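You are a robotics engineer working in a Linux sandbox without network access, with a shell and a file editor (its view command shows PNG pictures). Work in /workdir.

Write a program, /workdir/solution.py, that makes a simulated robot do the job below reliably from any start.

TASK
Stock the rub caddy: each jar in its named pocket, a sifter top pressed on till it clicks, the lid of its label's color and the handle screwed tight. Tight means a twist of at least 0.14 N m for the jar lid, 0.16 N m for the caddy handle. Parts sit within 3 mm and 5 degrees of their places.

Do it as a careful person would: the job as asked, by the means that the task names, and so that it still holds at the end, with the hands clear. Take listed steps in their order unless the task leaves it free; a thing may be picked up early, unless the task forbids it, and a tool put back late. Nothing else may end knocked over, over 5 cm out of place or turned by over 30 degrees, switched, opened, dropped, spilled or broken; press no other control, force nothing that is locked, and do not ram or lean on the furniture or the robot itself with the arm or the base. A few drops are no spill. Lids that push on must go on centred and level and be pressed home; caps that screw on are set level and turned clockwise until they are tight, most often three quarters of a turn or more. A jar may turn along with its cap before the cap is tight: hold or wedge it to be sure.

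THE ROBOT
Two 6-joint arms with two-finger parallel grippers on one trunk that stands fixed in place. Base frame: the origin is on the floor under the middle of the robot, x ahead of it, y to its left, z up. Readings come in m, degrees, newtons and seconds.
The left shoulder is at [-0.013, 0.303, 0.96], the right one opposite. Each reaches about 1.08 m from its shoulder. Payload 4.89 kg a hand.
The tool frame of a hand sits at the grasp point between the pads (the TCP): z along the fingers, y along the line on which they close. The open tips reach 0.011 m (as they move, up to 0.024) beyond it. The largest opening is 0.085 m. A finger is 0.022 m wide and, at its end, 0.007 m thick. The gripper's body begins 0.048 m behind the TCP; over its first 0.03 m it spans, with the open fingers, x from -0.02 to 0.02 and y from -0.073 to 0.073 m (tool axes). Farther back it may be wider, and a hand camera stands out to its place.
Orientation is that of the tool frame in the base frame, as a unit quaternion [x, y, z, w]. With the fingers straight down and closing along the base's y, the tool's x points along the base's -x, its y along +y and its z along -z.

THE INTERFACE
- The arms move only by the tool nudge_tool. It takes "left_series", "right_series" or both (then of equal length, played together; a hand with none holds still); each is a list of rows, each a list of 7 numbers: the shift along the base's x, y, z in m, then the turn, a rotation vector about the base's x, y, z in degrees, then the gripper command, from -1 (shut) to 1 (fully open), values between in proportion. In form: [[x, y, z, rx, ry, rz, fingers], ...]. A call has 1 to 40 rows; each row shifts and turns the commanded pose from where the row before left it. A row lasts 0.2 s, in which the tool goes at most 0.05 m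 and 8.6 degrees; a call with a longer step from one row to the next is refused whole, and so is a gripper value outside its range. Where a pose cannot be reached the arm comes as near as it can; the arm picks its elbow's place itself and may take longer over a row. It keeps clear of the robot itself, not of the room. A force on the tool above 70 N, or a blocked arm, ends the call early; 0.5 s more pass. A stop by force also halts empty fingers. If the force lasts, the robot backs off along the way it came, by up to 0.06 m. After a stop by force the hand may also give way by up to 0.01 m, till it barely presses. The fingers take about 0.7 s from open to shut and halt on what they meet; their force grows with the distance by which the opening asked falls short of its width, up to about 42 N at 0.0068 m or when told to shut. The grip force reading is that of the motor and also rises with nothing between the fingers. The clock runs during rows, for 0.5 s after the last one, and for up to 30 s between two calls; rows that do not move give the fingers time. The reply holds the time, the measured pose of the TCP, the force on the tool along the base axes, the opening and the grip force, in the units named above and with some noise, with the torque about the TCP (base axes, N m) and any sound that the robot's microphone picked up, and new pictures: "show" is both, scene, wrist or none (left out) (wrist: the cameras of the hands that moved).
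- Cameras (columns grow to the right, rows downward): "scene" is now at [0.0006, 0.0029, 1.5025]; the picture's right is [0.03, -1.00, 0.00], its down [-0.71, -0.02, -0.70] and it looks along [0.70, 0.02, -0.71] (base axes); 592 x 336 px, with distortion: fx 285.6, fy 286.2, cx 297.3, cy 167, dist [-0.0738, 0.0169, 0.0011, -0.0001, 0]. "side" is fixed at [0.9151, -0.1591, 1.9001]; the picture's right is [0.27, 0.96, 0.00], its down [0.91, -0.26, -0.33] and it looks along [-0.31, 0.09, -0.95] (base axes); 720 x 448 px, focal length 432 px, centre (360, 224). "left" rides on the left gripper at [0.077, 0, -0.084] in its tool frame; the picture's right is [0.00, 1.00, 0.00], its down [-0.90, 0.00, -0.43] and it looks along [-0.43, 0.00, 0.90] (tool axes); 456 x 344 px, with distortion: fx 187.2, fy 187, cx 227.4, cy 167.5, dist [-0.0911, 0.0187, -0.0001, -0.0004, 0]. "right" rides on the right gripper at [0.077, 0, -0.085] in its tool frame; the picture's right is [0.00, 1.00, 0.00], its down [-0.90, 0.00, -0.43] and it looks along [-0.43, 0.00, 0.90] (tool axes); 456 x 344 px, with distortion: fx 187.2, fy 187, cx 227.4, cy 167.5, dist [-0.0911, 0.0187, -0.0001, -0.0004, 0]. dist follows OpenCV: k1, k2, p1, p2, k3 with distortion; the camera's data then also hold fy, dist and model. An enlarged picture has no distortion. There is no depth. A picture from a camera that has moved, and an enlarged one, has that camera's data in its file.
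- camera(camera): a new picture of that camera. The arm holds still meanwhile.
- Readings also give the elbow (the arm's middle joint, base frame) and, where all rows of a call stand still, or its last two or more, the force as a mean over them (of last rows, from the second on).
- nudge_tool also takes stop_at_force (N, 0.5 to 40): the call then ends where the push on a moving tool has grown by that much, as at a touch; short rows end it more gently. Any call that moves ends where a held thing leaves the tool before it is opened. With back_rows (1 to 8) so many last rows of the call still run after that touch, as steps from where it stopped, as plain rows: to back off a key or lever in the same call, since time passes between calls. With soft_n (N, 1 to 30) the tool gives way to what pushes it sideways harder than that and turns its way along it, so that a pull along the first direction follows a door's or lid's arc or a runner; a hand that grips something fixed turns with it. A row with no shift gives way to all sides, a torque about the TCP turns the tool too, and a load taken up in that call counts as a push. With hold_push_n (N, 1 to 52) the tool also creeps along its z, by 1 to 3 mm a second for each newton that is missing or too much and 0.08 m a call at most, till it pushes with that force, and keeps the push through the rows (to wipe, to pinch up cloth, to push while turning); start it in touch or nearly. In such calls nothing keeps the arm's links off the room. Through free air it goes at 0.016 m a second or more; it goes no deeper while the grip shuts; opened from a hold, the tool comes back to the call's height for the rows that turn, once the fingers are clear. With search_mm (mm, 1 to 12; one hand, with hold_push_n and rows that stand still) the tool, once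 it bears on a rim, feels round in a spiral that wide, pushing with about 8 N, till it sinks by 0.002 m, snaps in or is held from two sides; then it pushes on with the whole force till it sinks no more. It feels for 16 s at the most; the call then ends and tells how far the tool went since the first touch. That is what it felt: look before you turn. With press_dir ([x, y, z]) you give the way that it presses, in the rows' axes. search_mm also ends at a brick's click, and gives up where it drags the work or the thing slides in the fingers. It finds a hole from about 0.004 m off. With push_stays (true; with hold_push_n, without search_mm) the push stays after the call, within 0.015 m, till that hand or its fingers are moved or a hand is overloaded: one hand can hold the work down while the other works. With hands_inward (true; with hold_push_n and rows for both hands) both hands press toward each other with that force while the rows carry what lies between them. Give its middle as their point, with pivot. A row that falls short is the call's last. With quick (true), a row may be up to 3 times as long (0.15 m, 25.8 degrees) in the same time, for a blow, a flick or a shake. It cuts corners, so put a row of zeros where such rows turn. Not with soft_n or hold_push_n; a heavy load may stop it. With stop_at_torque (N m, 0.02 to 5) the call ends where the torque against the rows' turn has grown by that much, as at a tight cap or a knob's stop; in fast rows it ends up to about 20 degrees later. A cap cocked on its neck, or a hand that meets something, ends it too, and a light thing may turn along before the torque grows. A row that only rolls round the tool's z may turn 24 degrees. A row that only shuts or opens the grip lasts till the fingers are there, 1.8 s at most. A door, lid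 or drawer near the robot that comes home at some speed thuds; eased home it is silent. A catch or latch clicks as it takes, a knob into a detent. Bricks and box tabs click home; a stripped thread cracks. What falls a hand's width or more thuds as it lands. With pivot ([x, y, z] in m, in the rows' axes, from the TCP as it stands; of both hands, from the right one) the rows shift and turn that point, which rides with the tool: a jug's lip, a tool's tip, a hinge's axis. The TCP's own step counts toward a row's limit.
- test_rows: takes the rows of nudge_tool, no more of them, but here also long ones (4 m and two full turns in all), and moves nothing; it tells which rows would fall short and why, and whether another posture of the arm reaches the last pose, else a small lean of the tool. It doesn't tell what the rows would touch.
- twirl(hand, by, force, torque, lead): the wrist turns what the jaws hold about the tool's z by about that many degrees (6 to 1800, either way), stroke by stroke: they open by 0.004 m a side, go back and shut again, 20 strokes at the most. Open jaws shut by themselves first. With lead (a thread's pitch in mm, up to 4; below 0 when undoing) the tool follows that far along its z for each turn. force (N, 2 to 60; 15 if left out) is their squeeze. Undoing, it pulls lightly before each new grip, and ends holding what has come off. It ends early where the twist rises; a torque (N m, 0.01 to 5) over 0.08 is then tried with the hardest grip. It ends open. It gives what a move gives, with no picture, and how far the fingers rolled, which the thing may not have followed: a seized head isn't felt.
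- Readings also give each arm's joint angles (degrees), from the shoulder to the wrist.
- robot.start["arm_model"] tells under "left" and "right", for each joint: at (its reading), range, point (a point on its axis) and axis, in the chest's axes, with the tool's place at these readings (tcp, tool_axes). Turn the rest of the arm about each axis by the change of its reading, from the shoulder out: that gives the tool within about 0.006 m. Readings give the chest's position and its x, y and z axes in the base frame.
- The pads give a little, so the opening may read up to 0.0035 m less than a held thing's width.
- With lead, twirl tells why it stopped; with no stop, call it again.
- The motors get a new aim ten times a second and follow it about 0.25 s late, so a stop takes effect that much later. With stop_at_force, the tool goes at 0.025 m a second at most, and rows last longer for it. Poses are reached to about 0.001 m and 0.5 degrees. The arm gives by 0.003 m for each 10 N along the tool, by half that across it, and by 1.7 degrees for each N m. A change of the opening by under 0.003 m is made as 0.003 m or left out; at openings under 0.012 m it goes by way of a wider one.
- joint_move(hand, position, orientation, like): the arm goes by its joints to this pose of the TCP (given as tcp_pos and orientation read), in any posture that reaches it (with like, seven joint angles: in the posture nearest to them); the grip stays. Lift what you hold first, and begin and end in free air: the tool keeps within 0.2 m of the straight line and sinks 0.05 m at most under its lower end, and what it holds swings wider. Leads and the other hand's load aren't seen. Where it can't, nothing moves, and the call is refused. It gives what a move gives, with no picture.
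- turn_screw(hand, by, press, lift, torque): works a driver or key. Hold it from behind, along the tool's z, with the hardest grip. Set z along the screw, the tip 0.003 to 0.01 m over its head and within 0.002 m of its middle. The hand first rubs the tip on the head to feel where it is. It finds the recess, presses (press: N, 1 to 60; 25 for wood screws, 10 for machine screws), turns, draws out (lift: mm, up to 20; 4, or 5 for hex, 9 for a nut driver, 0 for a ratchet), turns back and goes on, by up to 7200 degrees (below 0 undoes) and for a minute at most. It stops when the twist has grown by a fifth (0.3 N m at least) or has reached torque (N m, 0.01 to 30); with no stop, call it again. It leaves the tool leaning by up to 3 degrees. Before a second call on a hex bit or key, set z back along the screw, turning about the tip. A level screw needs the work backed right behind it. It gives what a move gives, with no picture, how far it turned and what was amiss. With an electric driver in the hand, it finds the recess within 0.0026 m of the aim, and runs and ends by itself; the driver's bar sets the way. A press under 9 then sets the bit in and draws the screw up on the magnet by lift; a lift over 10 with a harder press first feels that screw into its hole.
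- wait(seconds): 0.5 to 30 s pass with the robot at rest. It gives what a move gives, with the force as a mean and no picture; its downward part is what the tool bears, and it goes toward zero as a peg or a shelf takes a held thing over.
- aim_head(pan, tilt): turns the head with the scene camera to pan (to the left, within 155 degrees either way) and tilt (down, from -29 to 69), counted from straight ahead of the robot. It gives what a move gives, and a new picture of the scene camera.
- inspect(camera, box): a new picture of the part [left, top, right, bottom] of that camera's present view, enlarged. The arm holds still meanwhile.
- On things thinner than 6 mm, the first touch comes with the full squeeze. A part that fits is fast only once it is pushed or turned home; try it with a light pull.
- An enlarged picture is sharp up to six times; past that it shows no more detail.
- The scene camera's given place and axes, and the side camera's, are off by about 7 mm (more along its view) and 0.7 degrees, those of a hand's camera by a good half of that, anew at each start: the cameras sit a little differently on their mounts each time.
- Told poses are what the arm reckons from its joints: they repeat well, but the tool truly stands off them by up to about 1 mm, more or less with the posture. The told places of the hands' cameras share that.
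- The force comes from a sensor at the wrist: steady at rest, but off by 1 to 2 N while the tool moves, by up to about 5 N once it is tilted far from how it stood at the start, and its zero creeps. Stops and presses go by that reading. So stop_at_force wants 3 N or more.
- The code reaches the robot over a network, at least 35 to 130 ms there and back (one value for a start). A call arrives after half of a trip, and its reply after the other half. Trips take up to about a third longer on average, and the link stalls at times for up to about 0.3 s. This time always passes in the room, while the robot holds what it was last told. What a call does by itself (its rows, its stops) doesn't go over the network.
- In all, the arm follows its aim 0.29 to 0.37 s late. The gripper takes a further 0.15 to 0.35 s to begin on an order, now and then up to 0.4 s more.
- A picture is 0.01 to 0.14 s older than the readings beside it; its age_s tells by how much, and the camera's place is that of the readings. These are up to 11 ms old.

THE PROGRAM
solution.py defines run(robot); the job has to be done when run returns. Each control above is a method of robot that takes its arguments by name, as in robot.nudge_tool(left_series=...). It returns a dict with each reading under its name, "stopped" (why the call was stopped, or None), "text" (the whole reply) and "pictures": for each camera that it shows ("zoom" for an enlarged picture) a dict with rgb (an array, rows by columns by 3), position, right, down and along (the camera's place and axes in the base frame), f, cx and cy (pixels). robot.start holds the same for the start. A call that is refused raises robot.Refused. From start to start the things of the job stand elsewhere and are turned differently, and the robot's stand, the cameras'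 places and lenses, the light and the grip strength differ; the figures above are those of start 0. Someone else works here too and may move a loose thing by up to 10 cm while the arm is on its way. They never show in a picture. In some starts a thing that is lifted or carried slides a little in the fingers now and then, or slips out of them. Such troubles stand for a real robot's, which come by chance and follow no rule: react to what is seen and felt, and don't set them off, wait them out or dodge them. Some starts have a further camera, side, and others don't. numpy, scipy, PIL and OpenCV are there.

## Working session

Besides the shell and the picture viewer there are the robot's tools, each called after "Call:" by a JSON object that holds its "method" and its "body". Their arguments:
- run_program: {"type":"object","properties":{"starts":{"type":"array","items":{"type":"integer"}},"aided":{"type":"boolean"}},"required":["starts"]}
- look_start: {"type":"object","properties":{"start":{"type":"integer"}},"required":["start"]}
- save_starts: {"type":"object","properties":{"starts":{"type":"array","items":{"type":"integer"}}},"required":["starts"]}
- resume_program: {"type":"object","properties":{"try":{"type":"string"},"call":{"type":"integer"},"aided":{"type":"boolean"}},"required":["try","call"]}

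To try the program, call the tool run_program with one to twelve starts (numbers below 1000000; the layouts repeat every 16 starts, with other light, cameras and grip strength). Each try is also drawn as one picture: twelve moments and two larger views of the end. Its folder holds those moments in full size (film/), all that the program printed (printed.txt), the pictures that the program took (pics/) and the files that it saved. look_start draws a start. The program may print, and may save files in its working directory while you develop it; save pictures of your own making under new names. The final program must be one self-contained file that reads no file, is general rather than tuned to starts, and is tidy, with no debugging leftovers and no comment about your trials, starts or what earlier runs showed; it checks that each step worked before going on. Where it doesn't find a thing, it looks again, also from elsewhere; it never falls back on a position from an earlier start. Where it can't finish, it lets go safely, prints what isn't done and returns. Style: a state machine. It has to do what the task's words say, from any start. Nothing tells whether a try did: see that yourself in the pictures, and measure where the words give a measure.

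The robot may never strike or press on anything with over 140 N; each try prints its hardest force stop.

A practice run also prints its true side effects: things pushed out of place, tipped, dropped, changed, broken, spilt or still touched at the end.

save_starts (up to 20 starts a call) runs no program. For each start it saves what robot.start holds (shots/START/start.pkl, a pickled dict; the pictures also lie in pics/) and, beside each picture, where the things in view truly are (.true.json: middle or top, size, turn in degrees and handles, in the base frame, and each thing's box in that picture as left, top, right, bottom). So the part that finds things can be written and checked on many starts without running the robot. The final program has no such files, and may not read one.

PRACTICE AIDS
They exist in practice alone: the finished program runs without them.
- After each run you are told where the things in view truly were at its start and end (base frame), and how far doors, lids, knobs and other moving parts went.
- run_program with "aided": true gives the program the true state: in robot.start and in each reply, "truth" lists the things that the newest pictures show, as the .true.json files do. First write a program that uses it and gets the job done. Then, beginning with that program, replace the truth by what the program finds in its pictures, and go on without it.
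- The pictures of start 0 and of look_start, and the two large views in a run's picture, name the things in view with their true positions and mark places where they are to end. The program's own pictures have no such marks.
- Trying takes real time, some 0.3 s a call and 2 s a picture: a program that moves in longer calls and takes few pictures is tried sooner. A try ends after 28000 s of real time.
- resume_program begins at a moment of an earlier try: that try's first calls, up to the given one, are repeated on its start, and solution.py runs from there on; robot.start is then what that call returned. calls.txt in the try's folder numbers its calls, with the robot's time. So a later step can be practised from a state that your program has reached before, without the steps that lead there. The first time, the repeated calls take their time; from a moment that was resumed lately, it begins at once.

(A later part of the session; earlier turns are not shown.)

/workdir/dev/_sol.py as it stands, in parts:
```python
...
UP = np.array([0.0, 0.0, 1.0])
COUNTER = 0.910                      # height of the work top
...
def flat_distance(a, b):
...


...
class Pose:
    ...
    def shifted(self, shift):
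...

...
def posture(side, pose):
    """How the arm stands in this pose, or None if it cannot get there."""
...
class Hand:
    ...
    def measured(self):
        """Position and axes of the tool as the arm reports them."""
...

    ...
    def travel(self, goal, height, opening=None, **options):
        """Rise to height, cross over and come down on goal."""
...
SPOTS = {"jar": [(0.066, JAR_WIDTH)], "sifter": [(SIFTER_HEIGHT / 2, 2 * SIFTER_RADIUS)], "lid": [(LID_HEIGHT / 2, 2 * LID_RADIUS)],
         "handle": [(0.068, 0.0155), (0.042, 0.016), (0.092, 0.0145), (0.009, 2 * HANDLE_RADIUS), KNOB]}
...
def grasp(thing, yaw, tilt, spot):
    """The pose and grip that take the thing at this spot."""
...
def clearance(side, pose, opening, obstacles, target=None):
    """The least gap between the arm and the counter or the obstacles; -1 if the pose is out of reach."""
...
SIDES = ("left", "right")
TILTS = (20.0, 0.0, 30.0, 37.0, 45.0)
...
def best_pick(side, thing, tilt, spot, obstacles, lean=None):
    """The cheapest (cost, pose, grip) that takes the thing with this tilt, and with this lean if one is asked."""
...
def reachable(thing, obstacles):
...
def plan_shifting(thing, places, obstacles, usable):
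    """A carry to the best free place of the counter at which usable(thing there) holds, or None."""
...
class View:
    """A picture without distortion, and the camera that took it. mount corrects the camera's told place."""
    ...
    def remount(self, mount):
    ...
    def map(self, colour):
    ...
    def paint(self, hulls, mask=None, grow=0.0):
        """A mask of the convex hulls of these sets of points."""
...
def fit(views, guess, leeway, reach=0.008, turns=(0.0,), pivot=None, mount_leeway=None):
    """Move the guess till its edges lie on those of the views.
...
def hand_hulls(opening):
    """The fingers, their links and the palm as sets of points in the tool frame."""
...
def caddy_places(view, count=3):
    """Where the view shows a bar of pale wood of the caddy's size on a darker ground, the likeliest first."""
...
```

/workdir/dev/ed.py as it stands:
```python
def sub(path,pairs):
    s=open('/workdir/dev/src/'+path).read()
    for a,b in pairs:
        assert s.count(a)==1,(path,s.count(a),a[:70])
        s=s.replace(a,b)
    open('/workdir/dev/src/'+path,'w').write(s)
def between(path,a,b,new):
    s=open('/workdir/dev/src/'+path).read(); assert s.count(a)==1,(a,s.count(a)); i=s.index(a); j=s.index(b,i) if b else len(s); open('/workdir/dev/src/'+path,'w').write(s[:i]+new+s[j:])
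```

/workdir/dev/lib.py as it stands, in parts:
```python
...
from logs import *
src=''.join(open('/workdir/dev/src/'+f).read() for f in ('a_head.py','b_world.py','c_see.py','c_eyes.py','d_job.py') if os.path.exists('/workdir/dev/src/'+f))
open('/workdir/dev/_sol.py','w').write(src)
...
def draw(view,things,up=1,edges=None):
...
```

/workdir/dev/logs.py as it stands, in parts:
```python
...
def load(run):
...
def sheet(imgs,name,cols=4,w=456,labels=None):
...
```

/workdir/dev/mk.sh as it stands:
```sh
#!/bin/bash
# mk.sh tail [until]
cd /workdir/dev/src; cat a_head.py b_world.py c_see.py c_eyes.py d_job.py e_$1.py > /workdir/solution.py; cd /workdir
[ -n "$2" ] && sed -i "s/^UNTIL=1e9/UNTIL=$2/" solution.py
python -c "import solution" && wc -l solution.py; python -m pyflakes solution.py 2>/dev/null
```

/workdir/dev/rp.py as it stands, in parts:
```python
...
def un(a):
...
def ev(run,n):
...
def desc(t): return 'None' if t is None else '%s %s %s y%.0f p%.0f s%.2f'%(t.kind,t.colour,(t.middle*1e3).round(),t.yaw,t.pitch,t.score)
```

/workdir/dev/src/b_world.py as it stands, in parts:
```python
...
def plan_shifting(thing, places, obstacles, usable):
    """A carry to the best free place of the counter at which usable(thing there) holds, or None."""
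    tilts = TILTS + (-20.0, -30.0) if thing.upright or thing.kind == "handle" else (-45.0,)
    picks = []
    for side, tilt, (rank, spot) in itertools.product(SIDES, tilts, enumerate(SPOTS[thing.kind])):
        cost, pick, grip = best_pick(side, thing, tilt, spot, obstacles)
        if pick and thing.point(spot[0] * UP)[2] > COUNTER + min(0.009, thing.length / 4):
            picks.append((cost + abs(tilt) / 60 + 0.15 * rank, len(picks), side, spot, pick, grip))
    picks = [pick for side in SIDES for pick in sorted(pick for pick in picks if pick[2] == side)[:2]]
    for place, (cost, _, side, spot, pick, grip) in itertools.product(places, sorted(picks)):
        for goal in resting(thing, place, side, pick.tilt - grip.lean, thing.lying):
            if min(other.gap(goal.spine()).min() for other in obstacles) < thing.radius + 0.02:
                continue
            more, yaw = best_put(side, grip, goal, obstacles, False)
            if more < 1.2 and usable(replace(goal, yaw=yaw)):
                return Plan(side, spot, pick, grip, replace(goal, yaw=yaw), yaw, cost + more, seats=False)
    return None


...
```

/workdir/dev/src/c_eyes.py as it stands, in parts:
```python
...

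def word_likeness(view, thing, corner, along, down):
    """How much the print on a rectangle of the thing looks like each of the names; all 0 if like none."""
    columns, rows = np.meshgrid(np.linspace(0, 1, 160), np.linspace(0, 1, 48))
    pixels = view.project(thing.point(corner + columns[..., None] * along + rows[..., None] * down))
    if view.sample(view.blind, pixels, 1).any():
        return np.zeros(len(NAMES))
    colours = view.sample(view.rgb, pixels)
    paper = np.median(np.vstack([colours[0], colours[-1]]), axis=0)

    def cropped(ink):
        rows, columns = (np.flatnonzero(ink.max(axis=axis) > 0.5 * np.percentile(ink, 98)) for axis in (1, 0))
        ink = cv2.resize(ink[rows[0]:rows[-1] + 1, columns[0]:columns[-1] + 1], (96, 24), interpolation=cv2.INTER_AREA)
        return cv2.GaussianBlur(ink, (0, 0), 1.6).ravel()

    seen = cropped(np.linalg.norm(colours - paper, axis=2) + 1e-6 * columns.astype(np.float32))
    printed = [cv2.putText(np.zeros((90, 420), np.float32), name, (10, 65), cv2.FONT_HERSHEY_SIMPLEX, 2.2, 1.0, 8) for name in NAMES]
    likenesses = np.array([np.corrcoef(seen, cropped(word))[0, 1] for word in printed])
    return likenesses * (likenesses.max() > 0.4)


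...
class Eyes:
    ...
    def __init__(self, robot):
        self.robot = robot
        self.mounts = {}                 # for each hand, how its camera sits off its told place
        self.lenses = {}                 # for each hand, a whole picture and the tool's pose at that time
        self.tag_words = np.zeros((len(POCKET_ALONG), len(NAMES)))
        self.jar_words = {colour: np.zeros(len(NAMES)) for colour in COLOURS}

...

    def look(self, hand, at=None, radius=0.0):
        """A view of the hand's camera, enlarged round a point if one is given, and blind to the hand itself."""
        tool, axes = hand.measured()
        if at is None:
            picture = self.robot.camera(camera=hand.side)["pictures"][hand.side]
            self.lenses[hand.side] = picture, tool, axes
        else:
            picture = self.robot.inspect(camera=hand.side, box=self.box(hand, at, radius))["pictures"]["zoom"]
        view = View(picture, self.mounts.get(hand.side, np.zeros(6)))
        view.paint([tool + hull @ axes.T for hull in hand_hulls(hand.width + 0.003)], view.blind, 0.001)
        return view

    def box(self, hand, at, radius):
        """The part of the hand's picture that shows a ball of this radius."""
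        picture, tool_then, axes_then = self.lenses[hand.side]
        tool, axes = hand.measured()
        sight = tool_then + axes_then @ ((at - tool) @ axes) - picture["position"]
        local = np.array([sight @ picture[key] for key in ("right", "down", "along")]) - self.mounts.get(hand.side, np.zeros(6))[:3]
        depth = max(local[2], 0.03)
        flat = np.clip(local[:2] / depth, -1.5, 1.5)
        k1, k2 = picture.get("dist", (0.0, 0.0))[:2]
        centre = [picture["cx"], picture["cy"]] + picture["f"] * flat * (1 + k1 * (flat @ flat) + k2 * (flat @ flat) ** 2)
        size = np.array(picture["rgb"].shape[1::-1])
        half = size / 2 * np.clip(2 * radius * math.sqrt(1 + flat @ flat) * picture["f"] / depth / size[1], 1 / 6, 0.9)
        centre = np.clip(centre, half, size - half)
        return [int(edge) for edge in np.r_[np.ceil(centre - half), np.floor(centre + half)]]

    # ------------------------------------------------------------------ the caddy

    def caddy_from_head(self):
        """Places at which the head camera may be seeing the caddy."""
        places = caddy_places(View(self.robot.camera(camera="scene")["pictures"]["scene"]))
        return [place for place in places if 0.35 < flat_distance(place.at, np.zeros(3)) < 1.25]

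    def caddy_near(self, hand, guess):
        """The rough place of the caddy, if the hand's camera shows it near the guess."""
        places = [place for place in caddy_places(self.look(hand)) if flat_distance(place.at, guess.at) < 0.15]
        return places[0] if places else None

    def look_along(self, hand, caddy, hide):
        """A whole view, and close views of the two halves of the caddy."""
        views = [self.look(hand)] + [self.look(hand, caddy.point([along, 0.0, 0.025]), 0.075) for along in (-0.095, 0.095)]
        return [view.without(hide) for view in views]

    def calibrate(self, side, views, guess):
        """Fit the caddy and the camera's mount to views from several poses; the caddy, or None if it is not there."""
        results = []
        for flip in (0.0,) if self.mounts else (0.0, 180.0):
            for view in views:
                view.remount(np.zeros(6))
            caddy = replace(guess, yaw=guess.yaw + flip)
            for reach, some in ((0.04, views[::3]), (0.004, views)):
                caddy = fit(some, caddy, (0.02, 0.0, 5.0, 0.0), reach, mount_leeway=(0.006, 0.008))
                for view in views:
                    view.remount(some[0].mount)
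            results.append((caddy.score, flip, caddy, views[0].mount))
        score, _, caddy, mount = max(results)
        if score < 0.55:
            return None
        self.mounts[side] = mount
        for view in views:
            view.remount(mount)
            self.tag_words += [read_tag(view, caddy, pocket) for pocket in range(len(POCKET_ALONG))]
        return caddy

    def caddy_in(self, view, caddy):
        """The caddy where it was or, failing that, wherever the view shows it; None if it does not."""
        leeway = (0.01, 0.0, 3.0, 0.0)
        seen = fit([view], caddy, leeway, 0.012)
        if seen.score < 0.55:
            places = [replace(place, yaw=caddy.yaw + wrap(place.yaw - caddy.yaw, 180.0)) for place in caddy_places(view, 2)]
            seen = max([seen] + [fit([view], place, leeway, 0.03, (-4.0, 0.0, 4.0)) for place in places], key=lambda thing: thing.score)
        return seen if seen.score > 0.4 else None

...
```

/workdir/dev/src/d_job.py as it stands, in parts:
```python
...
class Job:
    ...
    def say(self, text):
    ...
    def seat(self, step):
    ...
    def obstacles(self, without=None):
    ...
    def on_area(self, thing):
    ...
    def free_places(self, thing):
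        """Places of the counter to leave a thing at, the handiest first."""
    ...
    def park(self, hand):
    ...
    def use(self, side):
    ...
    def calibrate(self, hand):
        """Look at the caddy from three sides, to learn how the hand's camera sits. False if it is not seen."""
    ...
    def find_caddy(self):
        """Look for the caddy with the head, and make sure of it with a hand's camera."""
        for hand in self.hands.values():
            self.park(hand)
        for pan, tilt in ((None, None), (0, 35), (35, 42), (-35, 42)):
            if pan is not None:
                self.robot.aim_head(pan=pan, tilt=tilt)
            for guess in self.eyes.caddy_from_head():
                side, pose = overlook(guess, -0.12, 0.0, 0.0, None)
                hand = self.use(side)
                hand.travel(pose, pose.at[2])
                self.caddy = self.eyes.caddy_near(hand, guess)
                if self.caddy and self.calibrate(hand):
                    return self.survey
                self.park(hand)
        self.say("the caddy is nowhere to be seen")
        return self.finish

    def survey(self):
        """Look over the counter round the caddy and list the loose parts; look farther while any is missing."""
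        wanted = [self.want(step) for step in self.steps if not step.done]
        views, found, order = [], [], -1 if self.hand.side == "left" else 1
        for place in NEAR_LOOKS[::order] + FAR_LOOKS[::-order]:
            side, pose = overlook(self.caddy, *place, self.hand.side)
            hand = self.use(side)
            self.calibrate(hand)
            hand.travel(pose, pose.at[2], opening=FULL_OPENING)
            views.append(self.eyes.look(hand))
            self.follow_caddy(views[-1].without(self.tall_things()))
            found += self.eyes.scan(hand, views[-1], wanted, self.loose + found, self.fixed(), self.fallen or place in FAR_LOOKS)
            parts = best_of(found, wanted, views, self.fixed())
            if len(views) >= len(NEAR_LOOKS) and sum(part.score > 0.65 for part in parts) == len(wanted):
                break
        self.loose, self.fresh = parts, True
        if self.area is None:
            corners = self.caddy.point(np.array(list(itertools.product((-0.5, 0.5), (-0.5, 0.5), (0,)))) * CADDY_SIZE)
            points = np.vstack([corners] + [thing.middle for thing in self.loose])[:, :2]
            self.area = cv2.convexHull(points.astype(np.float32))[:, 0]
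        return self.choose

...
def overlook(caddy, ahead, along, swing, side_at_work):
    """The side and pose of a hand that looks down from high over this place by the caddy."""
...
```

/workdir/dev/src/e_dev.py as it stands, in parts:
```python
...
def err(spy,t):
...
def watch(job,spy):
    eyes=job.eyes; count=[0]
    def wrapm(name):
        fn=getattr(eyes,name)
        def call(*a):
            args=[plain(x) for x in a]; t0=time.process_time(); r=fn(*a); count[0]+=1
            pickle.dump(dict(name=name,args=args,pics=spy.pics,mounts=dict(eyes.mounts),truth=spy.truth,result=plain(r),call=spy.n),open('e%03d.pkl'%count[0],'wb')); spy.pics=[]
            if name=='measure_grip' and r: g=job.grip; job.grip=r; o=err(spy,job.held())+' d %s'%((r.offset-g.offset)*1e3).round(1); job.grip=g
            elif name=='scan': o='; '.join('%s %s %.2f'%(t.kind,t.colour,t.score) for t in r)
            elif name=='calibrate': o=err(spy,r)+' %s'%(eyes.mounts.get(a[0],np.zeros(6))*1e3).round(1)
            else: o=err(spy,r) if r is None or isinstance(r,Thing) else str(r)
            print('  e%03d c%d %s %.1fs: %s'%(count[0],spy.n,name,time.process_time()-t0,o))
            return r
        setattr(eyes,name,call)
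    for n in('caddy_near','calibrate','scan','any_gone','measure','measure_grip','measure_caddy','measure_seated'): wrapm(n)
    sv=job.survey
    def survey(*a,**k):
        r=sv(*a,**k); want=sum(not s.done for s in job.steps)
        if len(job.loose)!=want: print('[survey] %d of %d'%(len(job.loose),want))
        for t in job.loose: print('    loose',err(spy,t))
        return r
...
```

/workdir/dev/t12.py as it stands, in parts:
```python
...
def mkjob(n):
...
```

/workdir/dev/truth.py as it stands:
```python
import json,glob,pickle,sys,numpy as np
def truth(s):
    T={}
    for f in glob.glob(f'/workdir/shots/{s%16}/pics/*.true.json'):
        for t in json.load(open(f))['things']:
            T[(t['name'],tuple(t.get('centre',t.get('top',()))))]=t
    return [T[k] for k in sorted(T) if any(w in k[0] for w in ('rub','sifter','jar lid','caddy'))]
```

```bash
cd /workdir/dev; sed -i 's/COUNTER + min(0.009, thing.length \/ 4)/COUNTER + min(0.005, thing.length \/ 4)/' src/b_world.py; python t12.py 15; ./mk.sh dev
```

```text
15 10s Jl30:0.6 Jr20:0.2 Jr45:0.5 Jr45:0.7 Sr37:1.3 Sr30:1.1 Sr30:1.0 Sr30:1.0 Lr30:1.0 Lr30:1.1 Lr30:1.2 Ll20:1.1 MOVE-Hr90:1.1 Hr45:1.0
1803 solution.py
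```

Call:
{"method": "run_program", "body": {"starts": [0,1,2,15], "aided": true}}

```text
start 0: the program ran to its end; ended at 1001 s after 607 calls; force stops 0; side effects: none; picture: runs/022_start0/film.png
truly, at the start (base frame, m): rub caddy middle [0.891, -0.1, 0.935], turned -90.0 degrees; beef rub jar middle [0.691, -0.34, 0.958], turned 68.0 degrees; pork rub jar middle [0.74, 0.071, 0.958], turned 132.0 degrees; chicken rub jar middle [0.814, -0.336, 0.958], turned -101.0 degrees; lamb rub jar middle [0.857, 0.134, 0.958], turned -3.0 degrees; sifter top middle [0.994, -0.015, 0.914], turned 171.0 degrees; jar lid middle [0.669, -0.133, 0.92], turned 100.0 degrees; sifter top middle [0.791, -0.026, 0.914], turned -120.0 degrees; jar lid middle [0.752, -0.174, 0.92], turned -14.0 degrees; sifter top middle [0.912, -0.333, 0.914], turned -77.0 degrees; jar lid middle [0.705, -0.257, 0.92], turned -147.0 degrees; sifter top middle [0.624, -0.256, 0.915], turned -4.0 degrees; jar lid middle [0.696, -0.06, 0.92], turned -70.0 degrees; caddy handle middle [0.803, -0.232, 0.925], turned 88.0 degrees
truly, at the end (base frame, m): rub caddy middle [0.891, -0.101, 0.935], turned -91.0 degrees; beef rub jar middle [0.901, 0.034, 0.97], turned 87.0 degrees; pork rub jar middle [0.899, -0.043, 0.97], turned 87.0 degrees; chicken rub jar middle [0.897, -0.159, 0.97], turned -94.0 degrees; lamb rub jar middle [0.895, -0.236, 0.97], turned -1.0 degrees; sifter top middle [0.994, -0.015, 0.914], turned 171.0 degrees; jar lid middle [0.901, 0.034, 1.015], turned 58.0 degrees; sifter top middle [0.901, 0.034, 1.017], turned -71.0 degrees; jar lid middle [0.899, -0.043, 1.015], turned -121.0 degrees; sifter top middle [0.897, -0.159, 1.017], turned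 -86.0 degrees; jar lid middle [0.897, -0.159, 1.015], turned 109.0 degrees; sifter top middle [0.899, -0.043, 1.017], turned -20.0 degrees; jar lid middle [0.696, -0.06, 0.92], turned -70.0 degrees; caddy handle middle [0.898, -0.101, 1.013], turned -167.0 degrees
truly, parts that move: corner drawer slides from 0 (shut) to 425 (open) mm: 0 at the start, 0 to 0 on the way, 0 at the end; head of the pepper mill turns from 0 (shut) to 3600 (open) degrees: 0 at the start, 0 to 0 on the way, 0 at the end; cutlery drawer slides from 0 (shut) to 425 (open) mm: 0 at the start, 0 to 0 on the way, 0 at the end; dial turns from 0 (shut) to 355 (open) degrees: 0 at the start, 0 to 0 on the way, 0 at the end
[  271 s] the sifter of pocket LAMB: the hands cannot get at it
[  316 s] the sifter of pocket LAMB: the hands cannot get at it
[  335 s] the sifter of pocket LAMB: the hands cannot get at it
[ 1001 s] not done: the sifter of pocket LAMB, the lid of pocket LAMB

start 1: the program ran to its end; ended at 832 s after 491 calls; force stops 0; side effects: none; picture: runs/022_start1/film.png
truly, at the start (base frame, m): rub caddy middle [0.585, 0.588, 0.935], turned -45.0 degrees; beef rub jar middle [0.532, 0.368, 0.958], turned -104.0 degrees; pork rub jar middle [0.378, 0.71, 0.958], turned 42.0 degrees; chicken rub jar middle [0.737, 0.209, 0.958], turned 0.0 degrees; lamb rub jar middle [0.219, 0.675, 0.958], turned -95.0 degrees; sifter top middle [0.476, 0.534, 0.914], turned 104.0 degrees; jar lid middle [0.726, 0.597, 0.92], turned -139.0 degrees; sifter top middle [0.751, 0.436, 0.914], turned -109.0 degrees; jar lid middle [0.393, 0.555, 0.92], turned 86.0 degrees; sifter top middle [0.411, 0.634, 0.914], turned -32.0 degrees; jar lid middle [0.573, 0.439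, 0.92], turned 0.0 degrees; sifter top middle [0.714, 0.323, 0.914], turned -148.0 degrees; jar lid middle [0.311, 0.525, 0.92], turned 35.0 degrees; caddy handle middle [0.418, 0.391, 0.92], turned -32.0 degrees
truly, at the end (base frame, m): rub caddy middle [0.584, 0.587, 0.935], turned -45.0 degrees; beef rub jar middle [0.495, 0.688, 0.97], turned -48.0 degrees; pork rub jar middle [0.549, 0.633, 0.97], turned 42.0 degrees; chicken rub jar middle [0.63, 0.551, 0.97], turned 42.0 degrees; lamb rub jar middle [0.684, 0.496, 0.97], turned -48.0 degrees; sifter top middle [0.549, 0.633, 1.017], turned 135.0 degrees; jar lid middle [0.495, 0.688, 1.015], turned -172.0 degrees; sifter top middle [0.684, 0.496, 1.017], turned -63.0 degrees; jar lid middle [0.549, 0.633, 1.015], turned 12.0 degrees; sifter top middle [0.495, 0.688, 1.017], turned -21.0 degrees; jar lid middle [0.63, 0.551, 1.015], turned -56.0 degrees; sifter top middle [0.63, 0.551, 1.017], turned -101.0 degrees; jar lid middle [0.684, 0.496, 1.015], turned -33.0 degrees; caddy handle middle [0.589, 0.592, 1.013], turned -115.0 degrees
truly, parts that move: cutlery drawer slides from 0 (shut) to 425 (open) mm: 0 at the start, 0 to 0 on the way, 0 at the end; head of the pepper mill turns from 0 (shut) to 3600 (open) degrees: 0 at the start, 0 to 0 on the way, 0 at the end; corner drawer slides from 0 (shut) to 425 (open) mm: 0 at the start, 0 to 0 on the way, 0 at the end; dial turns from 0 (shut) to 355 (open) degrees: 0 at the start, 0 to 0 on the way, 0 at the end
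[  254 s] the sifter of pocket LAMB: stopped 5.9 mm above its seat
[  832 s] the caddy is stocked

start 2: the program ran to its end; ended at 1015 s after 608 calls; force stops 0; side effects: none; picture: runs/022_start2/film.png
truly, at the start (base frame, m): rub caddy middle [0.841, -0.05, 0.935], turned -90.0 degrees; beef rub jar middle [0.727, -0.184, 0.958], turned -34.0 degrees; pork rub jar middle [0.644, -0.023, 0.958], turned -166.0 degrees; chicken rub jar middle [0.662, -0.262, 0.958], turned -118.0 degrees; lamb rub jar middle [0.614, 0.097, 0.958], turned 164.0 degrees; sifter top middle [0.688, 0.119, 0.914], turned -106.0 degrees; jar lid middle [0.744, -0.259, 0.92], turned 162.0 degrees; sifter top middle [0.608, 0.174, 0.914], turned -23.0 degrees; jar lid middle [0.807, 0.233, 0.92], turned 31.0 degrees; sifter top middle [0.946, -0.081, 0.914], turned 83.0 degrees; jar lid middle [0.601, -0.185, 0.92], turned -87.0 degrees; sifter top middle [0.889, -0.32, 0.914], turned 132.0 degrees; jar lid middle [0.723, -0.05, 0.92], turned -13.0 degrees; caddy handle middle [0.773, 0.109, 0.925], turned 86.0 degrees; head of the pepper mill middle [0.84, -0.63, 1.053], turned to 0.0 degrees (shut 0.0, open 3600.0)
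truly, at the end (base frame, m): rub caddy middle [0.84, -0.051, 0.935], turned -91.0 degrees; beef rub jar middle [0.848, 0.084, 0.97], turned -3.0 degrees; pork rub jar middle [0.848, 0.007, 0.97], turned 177.0 degrees; chicken rub jar middle [0.846, -0.109, 0.97], turned -93.0 degrees; lamb rub jar middle [0.846, -0.186, 0.97], turned 87.0 degrees; sifter top middle [0.848, 0.007, 1.017], turned -82.0 degrees; jar lid middle [0.848, 0.084, 1.015], turned 109.0 degrees; sifter top middle [0.846, -0.109, 1.017], turned -73.0 degrees; jar lid middle [0.848, 0.007, 1.015], turned -43.0 degrees; sifter top middle [0.846, -0.186, 1.017], turned 98.0 degrees; jar lid middle [0.846, -0.109, 1.015], turned 153.0 degrees; sifter top middle [0.848, 0.084, 1.017], turned 121.0 degrees; jar lid middle [0.846, -0.186, 1.015], turned -130.0 degrees; caddy handle middle [0.847, -0.051, 1.013], turned 166.0 degrees
truly, parts that move: head of the pepper mill turns from 0 (shut) to 3600 (open) degrees: 0 at the start, 0 to 0 on the way, 0 at the end; corner drawer slides from 0 (shut) to 425 (open) mm: 0 at the start, 0 to 0 on the way, 0 at the end; utensil drawer slides from 0 (shut) to 385 (open) mm: 0 at the start, 0 to 0 on the way, 0 at the end; cutlery drawer slides from 0 (shut) to 425 (open) mm: 0 at the start, 0 to 0 on the way, 0 at the end; dial turns from 0 (shut) to 355 (open) degrees: 0 at the start, 0 to 0 on the way, 0 at the end
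[ 1015 s] the caddy is stocked

start 15: the program ran to its end; ended at 936 s after 559 calls; force stops 0; side effects: none; picture: runs/022_start15/film.png
truly, at the start (base frame, m): rub caddy middle [0.933, -0.048, 0.935], turned -76.0 degrees; beef rub jar middle [0.787, -0.229, 0.958], turned -155.0 degrees; pork rub jar middle [0.632, 0.226, 0.958], turned 139.0 degrees; chicken rub jar middle [0.794, -0.343, 0.958], turned 62.0 degrees; lamb rub jar middle [0.759, 0.042, 0.958], turned -136.0 degrees; sifter top middle [0.76, -0.05, 0.914], turned 122.0 degrees; jar lid middle [0.643, -0.049, 0.92], turned 124.0 degrees; sifter top middle [0.678, -0.288, 0.914], turned -74.0 degrees; jar lid middle [0.668, 0.111, 0.92], turned -79.0 degrees; sifter top middle [0.746, 0.123, 0.914], turned -109.0 degrees; jar lid middle [0.779, -0.474, 0.92], turned 140.0 degrees; sifter top middle [0.901, -0.364, 0.914], turned 44.0 degrees; jar lid middle [0.735, -0.118, 0.92], turned -89.0 degrees; caddy handle middle [0.62, -0.188, 0.919], turned -81.0 degrees
truly, at the end (base frame, m): rub caddy middle [0.931, -0.049, 0.935], turned -76.0 degrees; beef rub jar middle [0.906, 0.084, 0.97], turned -79.0 degrees; pork rub jar middle [0.924, 0.009, 0.97], turned 101.0 degrees; chicken rub jar middle [0.951, -0.103, 0.97], turned 101.0 degrees; lamb rub jar middle [0.97, -0.178, 0.97], turned -169.0 degrees; sifter top middle [0.97, -0.178, 1.017], turned 111.0 degrees; jar lid middle [0.906, 0.084, 1.015], turned 79.0 degrees; sifter top middle [0.951, -0.103, 1.017], turned -80.0 degrees; jar lid middle [0.924, 0.009, 1.015], turned 165.0 degrees; sifter top middle [0.924, 0.009, 1.017], turned -120.0 degrees; jar lid middle [0.951, -0.103, 1.015],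 turned 64.0 degrees; sifter top middle [0.906, 0.084, 1.017], turned 60.0 degrees; jar lid middle [0.97, -0.178, 1.015], turned 169.0 degrees; caddy handle middle [0.938, -0.047, 1.013], turned 178.0 degrees
truly, parts that move: cutlery drawer slides from 0 (shut) to 425 (open) mm: 0 at the start, 0 to 0 on the way, 0 at the end; corner drawer slides from 0 (shut) to 425 (open) mm: 0 at the start, 0 to 0 on the way, 0 at the end; dial turns from 0 (shut) to 355 (open) degrees: 0 at the start, 0 to 0 on the way, 0 at the end; head of the pepper mill turns from 0 (shut) to 3600 (open) degrees: 0 at the start, 0 to 0 on the way, 0 at the end
[  722 s] the handle: stopped 13.9 mm above its seat
[  936 s] the caddy is stocked
```

```bash
cd /workdir/runs; grep -A14 -m1 "loose" 022_start0/out.txt | cut -c1-110; grep -B3 -A3 "stopped" 022_start1/out.txt 022_start15/out.txt | cut -d- -f2- | cut -c1-170; grep -h -E "tight|twist" 022_start*/out.txt | awk '{$1="";$2="";print}' | tr '\n' ';' | sed 's/the lid of pocket//g; s/degrees//g; s/  */ /g'
```

```text
    loose lid blue [ 752. -175.  910.] y75 p0.0 s1.00 err [ 0.3 -1.   0. ] dy 0.0 tilt 0
    loose lid red [ 669. -134.  910.] y112 p0.0 s1.00 err [ 0.4 -0.8  0. ] dy 0.0 tilt 0
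    loose lid yellow [ 705. -258.  910.] y142 p0.0 s1.00 err [ 0.1 -0.6  0. ] dy 0.0 tilt 0
    loose sifter  [791. -27. 910.] y75 p0.0 s1.00 err [ 0.5 -0.5  0.5] dy 0.0 tilt 0
    loose handle  [ 805. -167.  926.] y88 p89.2 s1.00 err [-0.1 -1.4  1.7] dy 0.0 tilt 90
    loose jar yellow [ 815. -337.  910.] y-101 p0.0 s0.99 err [ 0.6 -0.7  0.5] dy -0.2 tilt 0
    loose sifter  [ 912. -334.  910.] y-18 p0.0 s0.99 err [ 0.5 -0.7  0.5] dy 0.0 tilt 0
    loose jar blue [740.  70. 910.] y42 p0.0 s0.98 err [ 0.3 -0.7  0.5] dy -0.4 tilt 0
    loose sifter  [ 625. -257.  910.] y170 p0.0 s0.97 err [ 0.5 -0.6 -0.5] dy 0.0 tilt 0
    loose jar green [857. 133. 910.] y87 p0.0 s0.97 err [-0.  -0.7  0.5] dy -0.4 tilt 0
    loose lid green [696. -60. 910.] y98 p0.0 s0.94 err [ 0.  -0.3  0. ] dy 0.0 tilt 0
    loose jar red [ 691. -340.  910.] y-112 p0.0 s0.94 err [ 0.2 -0.5  0.5] dy 0.1 tilt 0
    loose sifter  [994. -16. 910.] y44 p0.0 s0.88 err [ 0.5 -0.9  0.5] dy 0.0 tilt 0
  e007 c63 any_gone 0.1s: False
  e008 c65 measure 0.1s: jar blue [741.  71. 910.] y42 p0.0 s1.00 err [ 0.8 -0.1  0.5] dy -0.3 tilt 0
  e042 c195 measure 0.3s: sifter  [751. 435. 910.] y-25 p0.0 s0.96 err [-0.3 -0.6  0.5] dy 0.0 tilt 0
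  e043 c202 measure_grip 0.3s: sifter  [ 684.  497. 1065.] y45 p19.9 s0.98 err [-0.7 -0.2  0.8] dy 0.0 tilt 20 d [ 0.3 -0.1 -0.4]
  e044 c203 measure_seated 0.1s: jar green [684. 497. 922.] y315 p0.0 s1.00 err [-0.6 -0.8  0.9] dy 0.2 tilt 0
022_start1/out.txt:[  254 s] the sifter of pocket LAMB: stopped 5.9 mm above its seat
  e045 c209 measure_grip 0.3s: sifter  [ 684.  497. 1065.] y45 p18.2 s0.98 err [-0.4 -0.2  0.3] dy 0.0 tilt 18 d [ 0.  -0.2 -0.9]
  e046 c210 measure_seated 0.1s: jar green [684. 497. 923.] y315 p0.0 s1.00 err [-0.7 -0.6  1. ] dy 0.4 tilt 0
  e047 c219 measure_seated 0.2s: sifter  [ 684.  497. 1013.] y315 p0.0 s1.00 err [-1.  -0.5  0. ] dy 0.0 tilt 0
-
  e071 c448 measure 0.2s: handle  [844. -85. 926.] y65 p88.7 s0.99 err [ 1.1 -0.1  3.1] dy 0.0 tilt 90
  e072 c456 measure_grip 0.3s: handle  [939. -50. 973.] y14 p-0.9 s0.82 err [-0.4 -1.5  1.2] dy 0.0 tilt 2 d [ 0.5 -0.8  0.6]
  e073 c458 measure_caddy 0.5s: caddy  [931. -50. 911.] y284 p0.0 s0.74 err [-0.4 -1.4  1. ] dy -0.1 tilt 0
022_start15/out.txt:[  722 s] the handle: stopped 13.9 mm above its seat
  e074 c466 measure_grip 0.2s: handle  [937. -49. 974.] y14 p-0.6 s0.82 err [ 0.3 -0.9  0.7] dy 0.0 tilt 1 d [ 0.1 -0.7 -0.5]
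  e075 c468 measure_caddy 0.5s: caddy  [931. -51. 911.] y284 p0.0 s0.71 err [-0.4 -1.5  1.1] dy -0.1 tilt 0
[  929 s]    twist 0.59 / 0.27
 s] twist 0.42 / 0.40; s] CHICKEN: tight after 453 ; s] twist 0.60 / 0.60; s] PORK: tight after 455 ; s] twist 0.31 / 0.24; s] BEEF: tight after 446 ; s] twist 0.32 / 0.20; s] twist 0.49 / 0.25; s] the handle: tight after 1435 ; s] twist 0.33 / 0.34; s] PORK: tight after 456 ; s] twist 0.50 / 0.50; s] CHICKEN: tight after 456 ; s] twist 0.44 / 0.44; s] BEEF: tight after 455 ; s] twist 0.37 / 0.34; s] LAMB: tight after 454 ; s] twist 0.33 / 0.11; s] twist 0.54 / 0.29; s] the handle: tight after 1445 ; s] twist 0.54 / 0.53; s] LAMB: tight after 455 ; s] twist 0.74 / 0.77; s] CHICKEN: tight after 460 ; s] twist 0.50 / 0.53; s] PORK: tight after 458 ; s] twist 0.41 / 0.42; s] BEEF: tight after 455 ; s] twist 0.59 / 0.27; s] the handle: tight after 1443 ; s] twist 0.62 / 0.58; s] LAMB: tight after 455 ; s] twist 0.58 / 0.59; s] CHICKEN: tight after 455 ; s] twist 0.38 / 0.37; s] BEEF: tight after 455 ; s] twist 0.31 / 0.27; s] PORK: tight after 453 ; s] twist 0.50 / 0.29; s] the handle: tight after 1434 ;
```

```bash
cd /workdir/dev; cat > st.py <<'E'
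import re,sys,glob,numpy as np
np.set_printoptions(suppress=True,precision=2,linewidth=200)
D={}
for f in sorted(sum((glob.glob(f'/workdir/runs/{p}_start*/out.txt') for p in sys.argv[1:]),[])):
    for l in open(f):
        m=re.match(r'\s+(e\d+) c\d+ (\w+) \S+ (\w+) .*? p(\S+) s(\S+) err \[(.*?)\] dy (\S+) tilt (\S+)',l)
        if m: e=np.array(m[6].split(),float); D.setdefault((m[2],m[3]),[]).append((np.hypot(*e[:2]),e[2],float(m[5]),f.split('/')[-2]+' '+m[1]))
        elif re.match(r'\s+e\d+ .*: None',l): print(f.split('/')[-2],l.strip())
for k,v in sorted(D.items()):
    a=np.array([x[:3] for x in v]); print(k,len(v),'xy med/max %.1f %.1f'%(np.median(a[:,0]),a[:,0].max()),'z %.1f [%.1f %.1f]'%(np.median(a[:,1]),a[:,1].min(),a[:,1].max()),'score med/min %.2f %.2f'%(np.median(a[:,2]),a[:,2].min()),'| worst',v[a[:,0].argmax()][3],'| low',v[a[:,2].argmin()][3])
E
python st.py 022
```

```text
022_start2 e002 c17 calibrate 2.1s: None [0. 0. 0. 0. 0. 0.]
022_start2 e004 c32 calibrate 2.2s: None [0. 0. 0. 0. 0. 0.]
022_start2 e006 c47 calibrate 2.2s: None [0. 0. 0. 0. 0. 0.]
022_start2 e008 c64 calibrate 2.1s: None [0. 0. 0. 0. 0. 0.]
('caddy_near', 'caddy') 8 xy med/max 16.1 1065.3 z 0.0 [0.0 0.0] score med/min 0.67 0.27 | worst 022_start2 e005 | low 022_start2 e005
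('calibrate', 'caddy') 7 xy med/max 1.2 1.7 z 0.0 [0.0 0.0] score med/min 0.89 0.84 | worst 022_start15 e002 | low 022_start2 e010
('measure', 'handle') 6 xy med/max 0.6 1.4 z 1.5 [0.5 3.1] score med/min 0.99 0.94 | worst 022_start15 e068 | low 022_start1 e069
('measure', 'jar') 16 xy med/max 0.9 1.3 z 0.5 [0.5 0.5] score med/min 1.00 0.96 | worst 022_start15 e018 | low 022_start2 e021
('measure', 'lid') 15 xy med/max 0.9 1.4 z 0.0 [0.0 0.0] score med/min 1.00 0.99 | worst 022_start15 e048 | low 022_start15 e063
('measure', 'sifter') 15 xy med/max 0.9 1.5 z 0.5 [-0.5 0.5] score med/min 1.00 0.96 | worst 022_start15 e028 | low 022_start1 e027
('measure_caddy', 'caddy') 21 xy med/max 1.3 2.0 z 0.3 [-0.3 1.3] score med/min 0.86 0.71 | worst 022_start15 e015 | low 022_start15 e075
('measure_grip', 'handle') 7 xy med/max 1.3 2.8 z 0.7 [-2.3 1.2] score med/min 0.96 0.82 | worst 022_start15 e069 | low 022_start15 e069
('measure_grip', 'jar') 16 xy med/max 0.9 1.4 z 0.4 [-0.5 1.6] score med/min 0.97 0.91 | worst 022_start2 e022 | low 022_start1 e023
('measure_grip', 'lid') 15 xy med/max 0.8 1.4 z 0.1 [-0.5 0.7] score med/min 1.00 0.94 | worst 022_start15 e049 | low 022_start1 e050
('measure_grip', 'sifter') 16 xy med/max 0.8 1.8 z 0.5 [-0.2 1.1] score med/min 0.97 0.85 | worst 022_start2 e052 | low 022_start2 e042
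('measure_seated', 'handle') 4 xy med/max 0.7 1.0 z 0.5 [-0.4 0.7] score med/min 0.94 0.86 | worst 022_start15 e076 | low 022_start1 e072
('measure_seated', 'jar') 32 xy med/max 0.8 1.4 z 0.6 [-0.3 1.6] score med/min 1.00 0.97 | worst 022_start15 e011 | low 022_start2 e053
('measure_seated', 'lid') 15 xy med/max 0.9 1.5 z 0.2 [-0.2 0.6] score med/min 1.00 0.65 | worst 022_start2 e069 | low 022_start1 e052
('measure_seated', 'sifter') 30 xy med/max 1.0 1.4 z -0.1 [-0.6 0.3] score med/min 1.00 0.95 | worst 022_start15 e065 | low 022_start2 e049
```

```bash
cd /workdir/dev; head -11 ../runs/022_start2/out.txt | cut -c1-170; cat > t10.py <<'E'
from rp import *
d=ev('022_start2',1); v=d['views'][-1]; print(d['args'][1]); 
sc=View(d['pics'][0][1]); print([desc(p) for p in caddy_places(sc)]); print([desc(p) for p in caddy_places(v)])
ims=[draw(sc,caddy_places(sc)),draw(v,caddy_places(v)),(np.dstack([v.map('wood')]*3)*255).astype(np.uint8)]
d=pickle.load(open('/workdir/runs/022_start2/e002.pkl','rb'))
for k,p in d['pics'][:3]: p['rgb']=cv2.imdecode(p['rgb'],1); ims.append(draw(View(p),[un(d['args'][2])]))
sheet(ims,'a',3,w=520)
E
python t10.py
```

```text
  e001 c5 caddy_near 0.8s: caddy  [858. -52. 910.] y84 p0.0 s0.67 err [17. -2.  0.] dy -6.0 tilt 0
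  e002 c17 calibrate 2.1s: None [0. 0. 0. 0. 0. 0.]
  e003 c20 caddy_near 0.8s: caddy  [ 390. -982.  910.] y112 p0.0 s0.31 err [-451. -932.    0.] dy 22.0 tilt 0
  e004 c32 calibrate 2.2s: None [0. 0. 0. 0. 0. 0.]
  e005 c35 caddy_near 0.8s: caddy  [ 336. -988.  910.] y84 p0.0 s0.27 err [-505. -938.    0.] dy -6.0 tilt 0
  e006 c47 calibrate 2.2s: None [0. 0. 0. 0. 0. 0.]
  e007 c52 caddy_near 0.8s: caddy  [858. -52. 910.] y84 p0.0 s0.67 err [17. -2.  0.] dy -6.0 tilt 0
  e008 c64 calibrate 2.1s: None [0. 0. 0. 0. 0. 0.]
  e009 c67 caddy_near 0.8s: caddy  [852. -46. 910.] y92 p0.0 s0.68 err [11.  4.  0.] dy 2.0 tilt 0
  e010 c79 calibrate 2.6s: caddy  [840. -51. 910.] y270 p0.0 s0.84 err [-1.2 -0.6  0. ] dy 0.1 tilt 0 [-2.6 -1.6  6.8  2.6 -2.   5.5]
  e011 c98 scan 3.2s: lid green 1.00; lid red 1.00; lid yellow 0.97; lid blue 0.99; jar blue 0.98; handle  1.00; sifter  0.85; sifter  0.99; sifter  0.94; jar green 0.92;
Thing(kind='caddy', at=array([ 0.85, -0.04,  0.91]), yaw=np.float64(96.0), pitch=0.0, colour='', score=0.6445798873901367, spin=0.0)
['caddy  [852. -40. 928.] y96 p0 s0.64', 'caddy  [  444. -1090.   928.] y120 p0 s0.51', 'caddy  [ 384. -952.  928.] y104 p0 s0.43']
['caddy  [858. -52. 928.] y84 p0 s0.67', 'caddy  [ 852. -202.  928.] y92 p0 s0.38', 'caddy  [828.  98. 928.] y100 p0 s0.34']
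```

View /workdir/view/a.png

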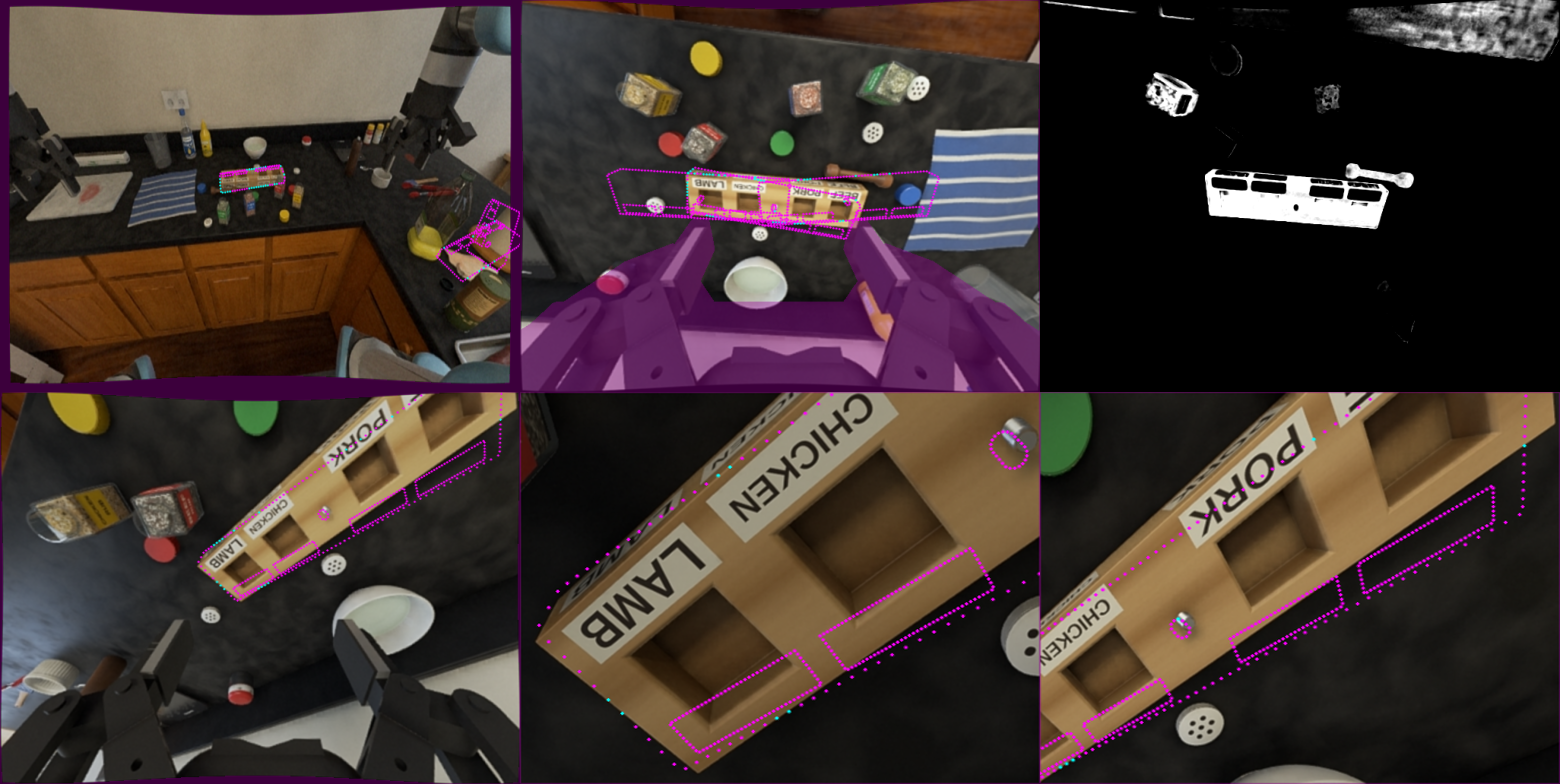

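```bash
cd /workdir/dev; python - <<'E'
from ed import *
between('c_eyes.py','    def look(self, hand, at=None','    def look_along(','''    def look(self, hand, at=None, radius=0.0):
        """A view of the hand's camera, enlarged round a point if one is given, and blind to the hand itself."""
        tool, axes = hand.measured()
        mount = self.mounts.get(hand.side, np.zeros(6))
        if at is None:
            picture = self.robot.camera(camera=hand.side)["pictures"][hand.side]
            self.lenses[hand.side] = picture, tool, axes
        else:
            whole, tool_then, axes_then = self.lenses[hand.side]
            box = zoom_box(whole, tool_then + axes_then @ ((at - tool) @ axes), radius, mount[:3])
            picture = self.robot.inspect(camera=hand.side, box=box)["pictures"]["zoom"]
        view = View(picture, mount)
        view.paint([tool + hull @ axes.T for hull in hand_hulls(hand.width + 0.003)], view.blind, 0.001)
        return view

    # ------------------------------------------------------------------ the caddy

    def caddy_from_head(self):
        """The things that the head camera may take for the caddy, each fitted to an enlarged picture."""
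        picture = self.robot.camera(camera="scene")["pictures"]["scene"]
        seen = []
        for place in caddy_places(View(picture)):
            if 0.35 < flat_distance(place.at, np.zeros(3)) < 1.25:
                close = self.robot.inspect(camera="scene", box=zoom_box(picture, place.middle, 0.16))["pictures"]["zoom"]
                seen.append(caddy_either_way(View(close), place))
                if seen[-1].score > 0.5:
                    break
        return seen

    def caddy_near(self, hand, guess):
        """The caddy, if the hand's camera shows it near the guess; else None."""
        view = self.look(hand)
        places = [guess] + [place for place in caddy_places(view, 2) if flat_distance(place.at, guess.at) < 0.15]
        for place in places:
            caddy = caddy_either_way(view, place)
            if caddy.score > 0.5:
                return caddy
        return None

''')
sub('c_eyes.py',[('''def word_likeness(''','''def caddy_either_way(view, guess):
    """Fit the caddy, whichever way round it stands, to a view whose camera may be well off its told place."""
    caddy = max((fit([view], replace(guess, yaw=guess.yaw + flip), (0.03, 0.01, 6.0, 0.0), 0.04, np.arange(-9.0, 10.0, 3.0))
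                 for flip in (0.0, 180.0)), key=lambda thing: thing.score)
    sight = caddy.middle - view.position
    return replace(caddy, at=caddy.at + sight * (COUNTER - caddy.at[2]) / sight[2])


def zoom_box(picture, at, radius, shift=np.zeros(3)):
    """The part of a camera's picture that shows a ball of this radius; the camera sits off its told place by shift."""
    local = np.array([(at - picture["position"]) @ picture[key] for key in ("right", "down", "along")]) - shift
    depth = max(local[2], 0.03)
    flat = np.clip(local[:2] / depth, -1.5, 1.5)
    k1, k2 = (0.0, 0.0) if picture.get("dist") is None else picture["dist"][:2]
    centre = [picture["cx"], picture["cy"]] + picture["f"] * flat * (1 + k1 * (flat @ flat) + k2 * (flat @ flat) ** 2)
    size = np.array(picture["rgb"].shape[1::-1])
    half = size / 2 * np.clip(2 * radius * math.sqrt(1 + flat @ flat) * picture["f"] / depth / size[1], 1 / 6, 0.9)
    centre = np.clip(centre, half, size - half)
    return [int(edge) for edge in np.r_[np.ceil(centre - half), np.floor(centre + half)]]


def word_likeness(''')])
between('c_eyes.py','        results = []\n        for flip in (0.0,) if','        for view in views:\n            view.remount(mount)\n            self.tag_words','''        wide = views[::3]
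        caddy = fit(wide, guess, (0.02, 0.0, 5.0, 0.0), 0.03, (-3.0, 0.0, 3.0), mount_leeway=(0.006, 0.008))
        for view in views:
            view.remount(wide[0].mount)
        caddy = fit(views, caddy, (0.02, 0.0, 5.0, 0.0), 0.004, mount_leeway=(0.006, 0.008))
        if caddy.score < 0.55:
            return None
        self.mounts[side] = views[0].mount
''')
sub('c_eyes.py',[('            view.remount(mount)\n            self.tag_words','            self.tag_words'),
('0.03, (-4.0, 0.0, 4.0)) for place','0.03, np.arange(-9.0, 10.0, 3.0)) for place')])
between('d_job.py','        for pan, tilt in ((None, None)','        self.say("the caddy is nowhere','''        doubtful = []
        for pan, tilt in ((None, None), (0, 35), (35, 42), (-35, 42)):
            if pan is not None:
                self.robot.aim_head(pan=pan, tilt=tilt)
            for guess in self.eyes.caddy_from_head():
                if guess.score < 0.4:
                    doubtful.append(guess)
                elif self.make_sure_of(guess):
                    return self.survey
        if any(self.make_sure_of(guess) for guess in sorted(doubtful, key=lambda guess: -guess.score)[:2]):
            return self.survey
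''')
sub('d_job.py',[('''    def survey(self):''','''    def make_sure_of(self, guess):
        """Whether a hand's camera bears out that the caddy stands there."""
        side, pose = overlook(guess, -0.12, 0.0, 0.0, None)
        hand = self.use(side)
        hand.travel(pose, pose.at[2])
        self.caddy = self.eyes.caddy_near(hand, guess)
        if self.caddy and self.calibrate(hand):
            return True
        self.park(hand)
        return False

    def survey(self):''')])
sub('e_dev.py',[("for n in('caddy_near',","for n in('caddy_from_head','caddy_near',"),("            elif name=='scan':","            elif name=='caddy_from_head': o=' | '.join(err(spy,t) for t in r)\n            elif name=='scan':")])
E
cat > t13.py <<'E'
from t12 import *
j=mkjob(0); h=[t for t in j.loose if t.kind=='sifter' and t.at[0]>.98][0]; h.at=np.array([.994,-.016,.91]); h.yaw=44
shut=[j.caddy]+[j.seat(o) for o in j.steps if o.kind!='handle']
for yaw in (44,48,52):
  h.yaw=yaw
  for ob in (shut,[j.caddy]+[j.seat(o) for o in j.steps if o.kind=='jar']+[t for t in j.loose if t is not h and t.kind!='jar'],j.obstacles(h)):
    print([[float(round(best_pick(s,h,t,SPOTS['sifter'][0],ob)[0],1)) for t in TILTS] for s in SIDES])
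  print(plan_shifting(h,j.free_places(h),j.obstacles(h),lambda there:j.on_area(there) and reachable(there,shut)) is not None)
E
python t13.py
```

```text
[[inf, inf, inf, inf, inf], [inf, inf, inf, inf, inf]]
[[inf, inf, inf, inf, inf], [inf, inf, inf, inf, inf]]
[[inf, inf, inf, inf, inf], [inf, inf, 0.4, inf, inf]]
True
[[inf, inf, inf, inf, inf], [inf, inf, inf, inf, inf]]
[[inf, inf, inf, inf, inf], [inf, inf, inf, inf, inf]]
[[inf, inf, inf, inf, inf], [inf, inf, 0.5, inf, inf]]
True
[[inf, inf, inf, inf, inf], [inf, inf, inf, inf, inf]]
[[inf, inf, inf, inf, inf], [inf, inf, inf, inf, inf]]
[[inf, inf, inf, inf, inf], [inf, inf, 0.6, inf, inf]]
True
```

```bash
cd /workdir/dev; cat > t13.py <<'E'
from t12 import *
j=mkjob(0); h=[t for t in j.loose if t.kind=='sifter' and t.at[0]>.98][0]; h.at=np.array([.994,-.016,.91]); 
for name,ob in (('empty',j.obstacles(h)),('jars',[j.caddy]+[j.seat(o) for o in j.steps if o.kind=='jar'])):
 for side in SIDES:
  print(name,side)
  for t in range(20,47,3):
    row=''
    for yaw in range(-70,71,5):
        p,g=grasp(h,yaw,t,SPOTS['sifter'][0]); c=clearance(side,p,.047,ob,h); up=posture(side,p.shifted(.035*UP))
        row+='  ' if posture(side,p) is None else ' u' if up is None and c>0 else ' -' if c<0 else '%2d'%min(9,c*1e3)
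    if row.strip(): print(t,row)
E
python t13.py
```

```text
empty left
32                u u u u                                    
35          u u 3 3 3 3 3 3 3 u                              
38        u 0 - - - - - - - - - - -                          
41      - - - - - - - - - - - - - - -                        
44    - - - - - - - - - - - - - - - -                        
empty right
29                                    u u u u u              
32                              u 9 9 9 6 5 4 4 4 u u        
35                          u 3 3 3 3 3 3 3 3 3 3 3 3 u      
38                        - - - - - - - - - - - - - - - -    
41                        - - - - - - - - - - - - - - - - -  
44                      - - - - - - - - - - - - - - - - - - -
jars left
32                - - - -                                    
35          - - - - - - - - - -                              
38        - - - - - - - - - - - - -                          
41      - - - - - - - - - - - - - - -                        
44    - - - - - - - - - - - - - - - -                        
jars right
29                                    - - - - -              
32                              - - - - - - - - - - -        
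35                          - - - - - - - - - - - - - -      
38                        - - - - - - - - - - - - - - - -    
41                        - - - - - - - - - - - - - - - - -  
44                      - - - - - - - - - - - - - - - - - - -
```

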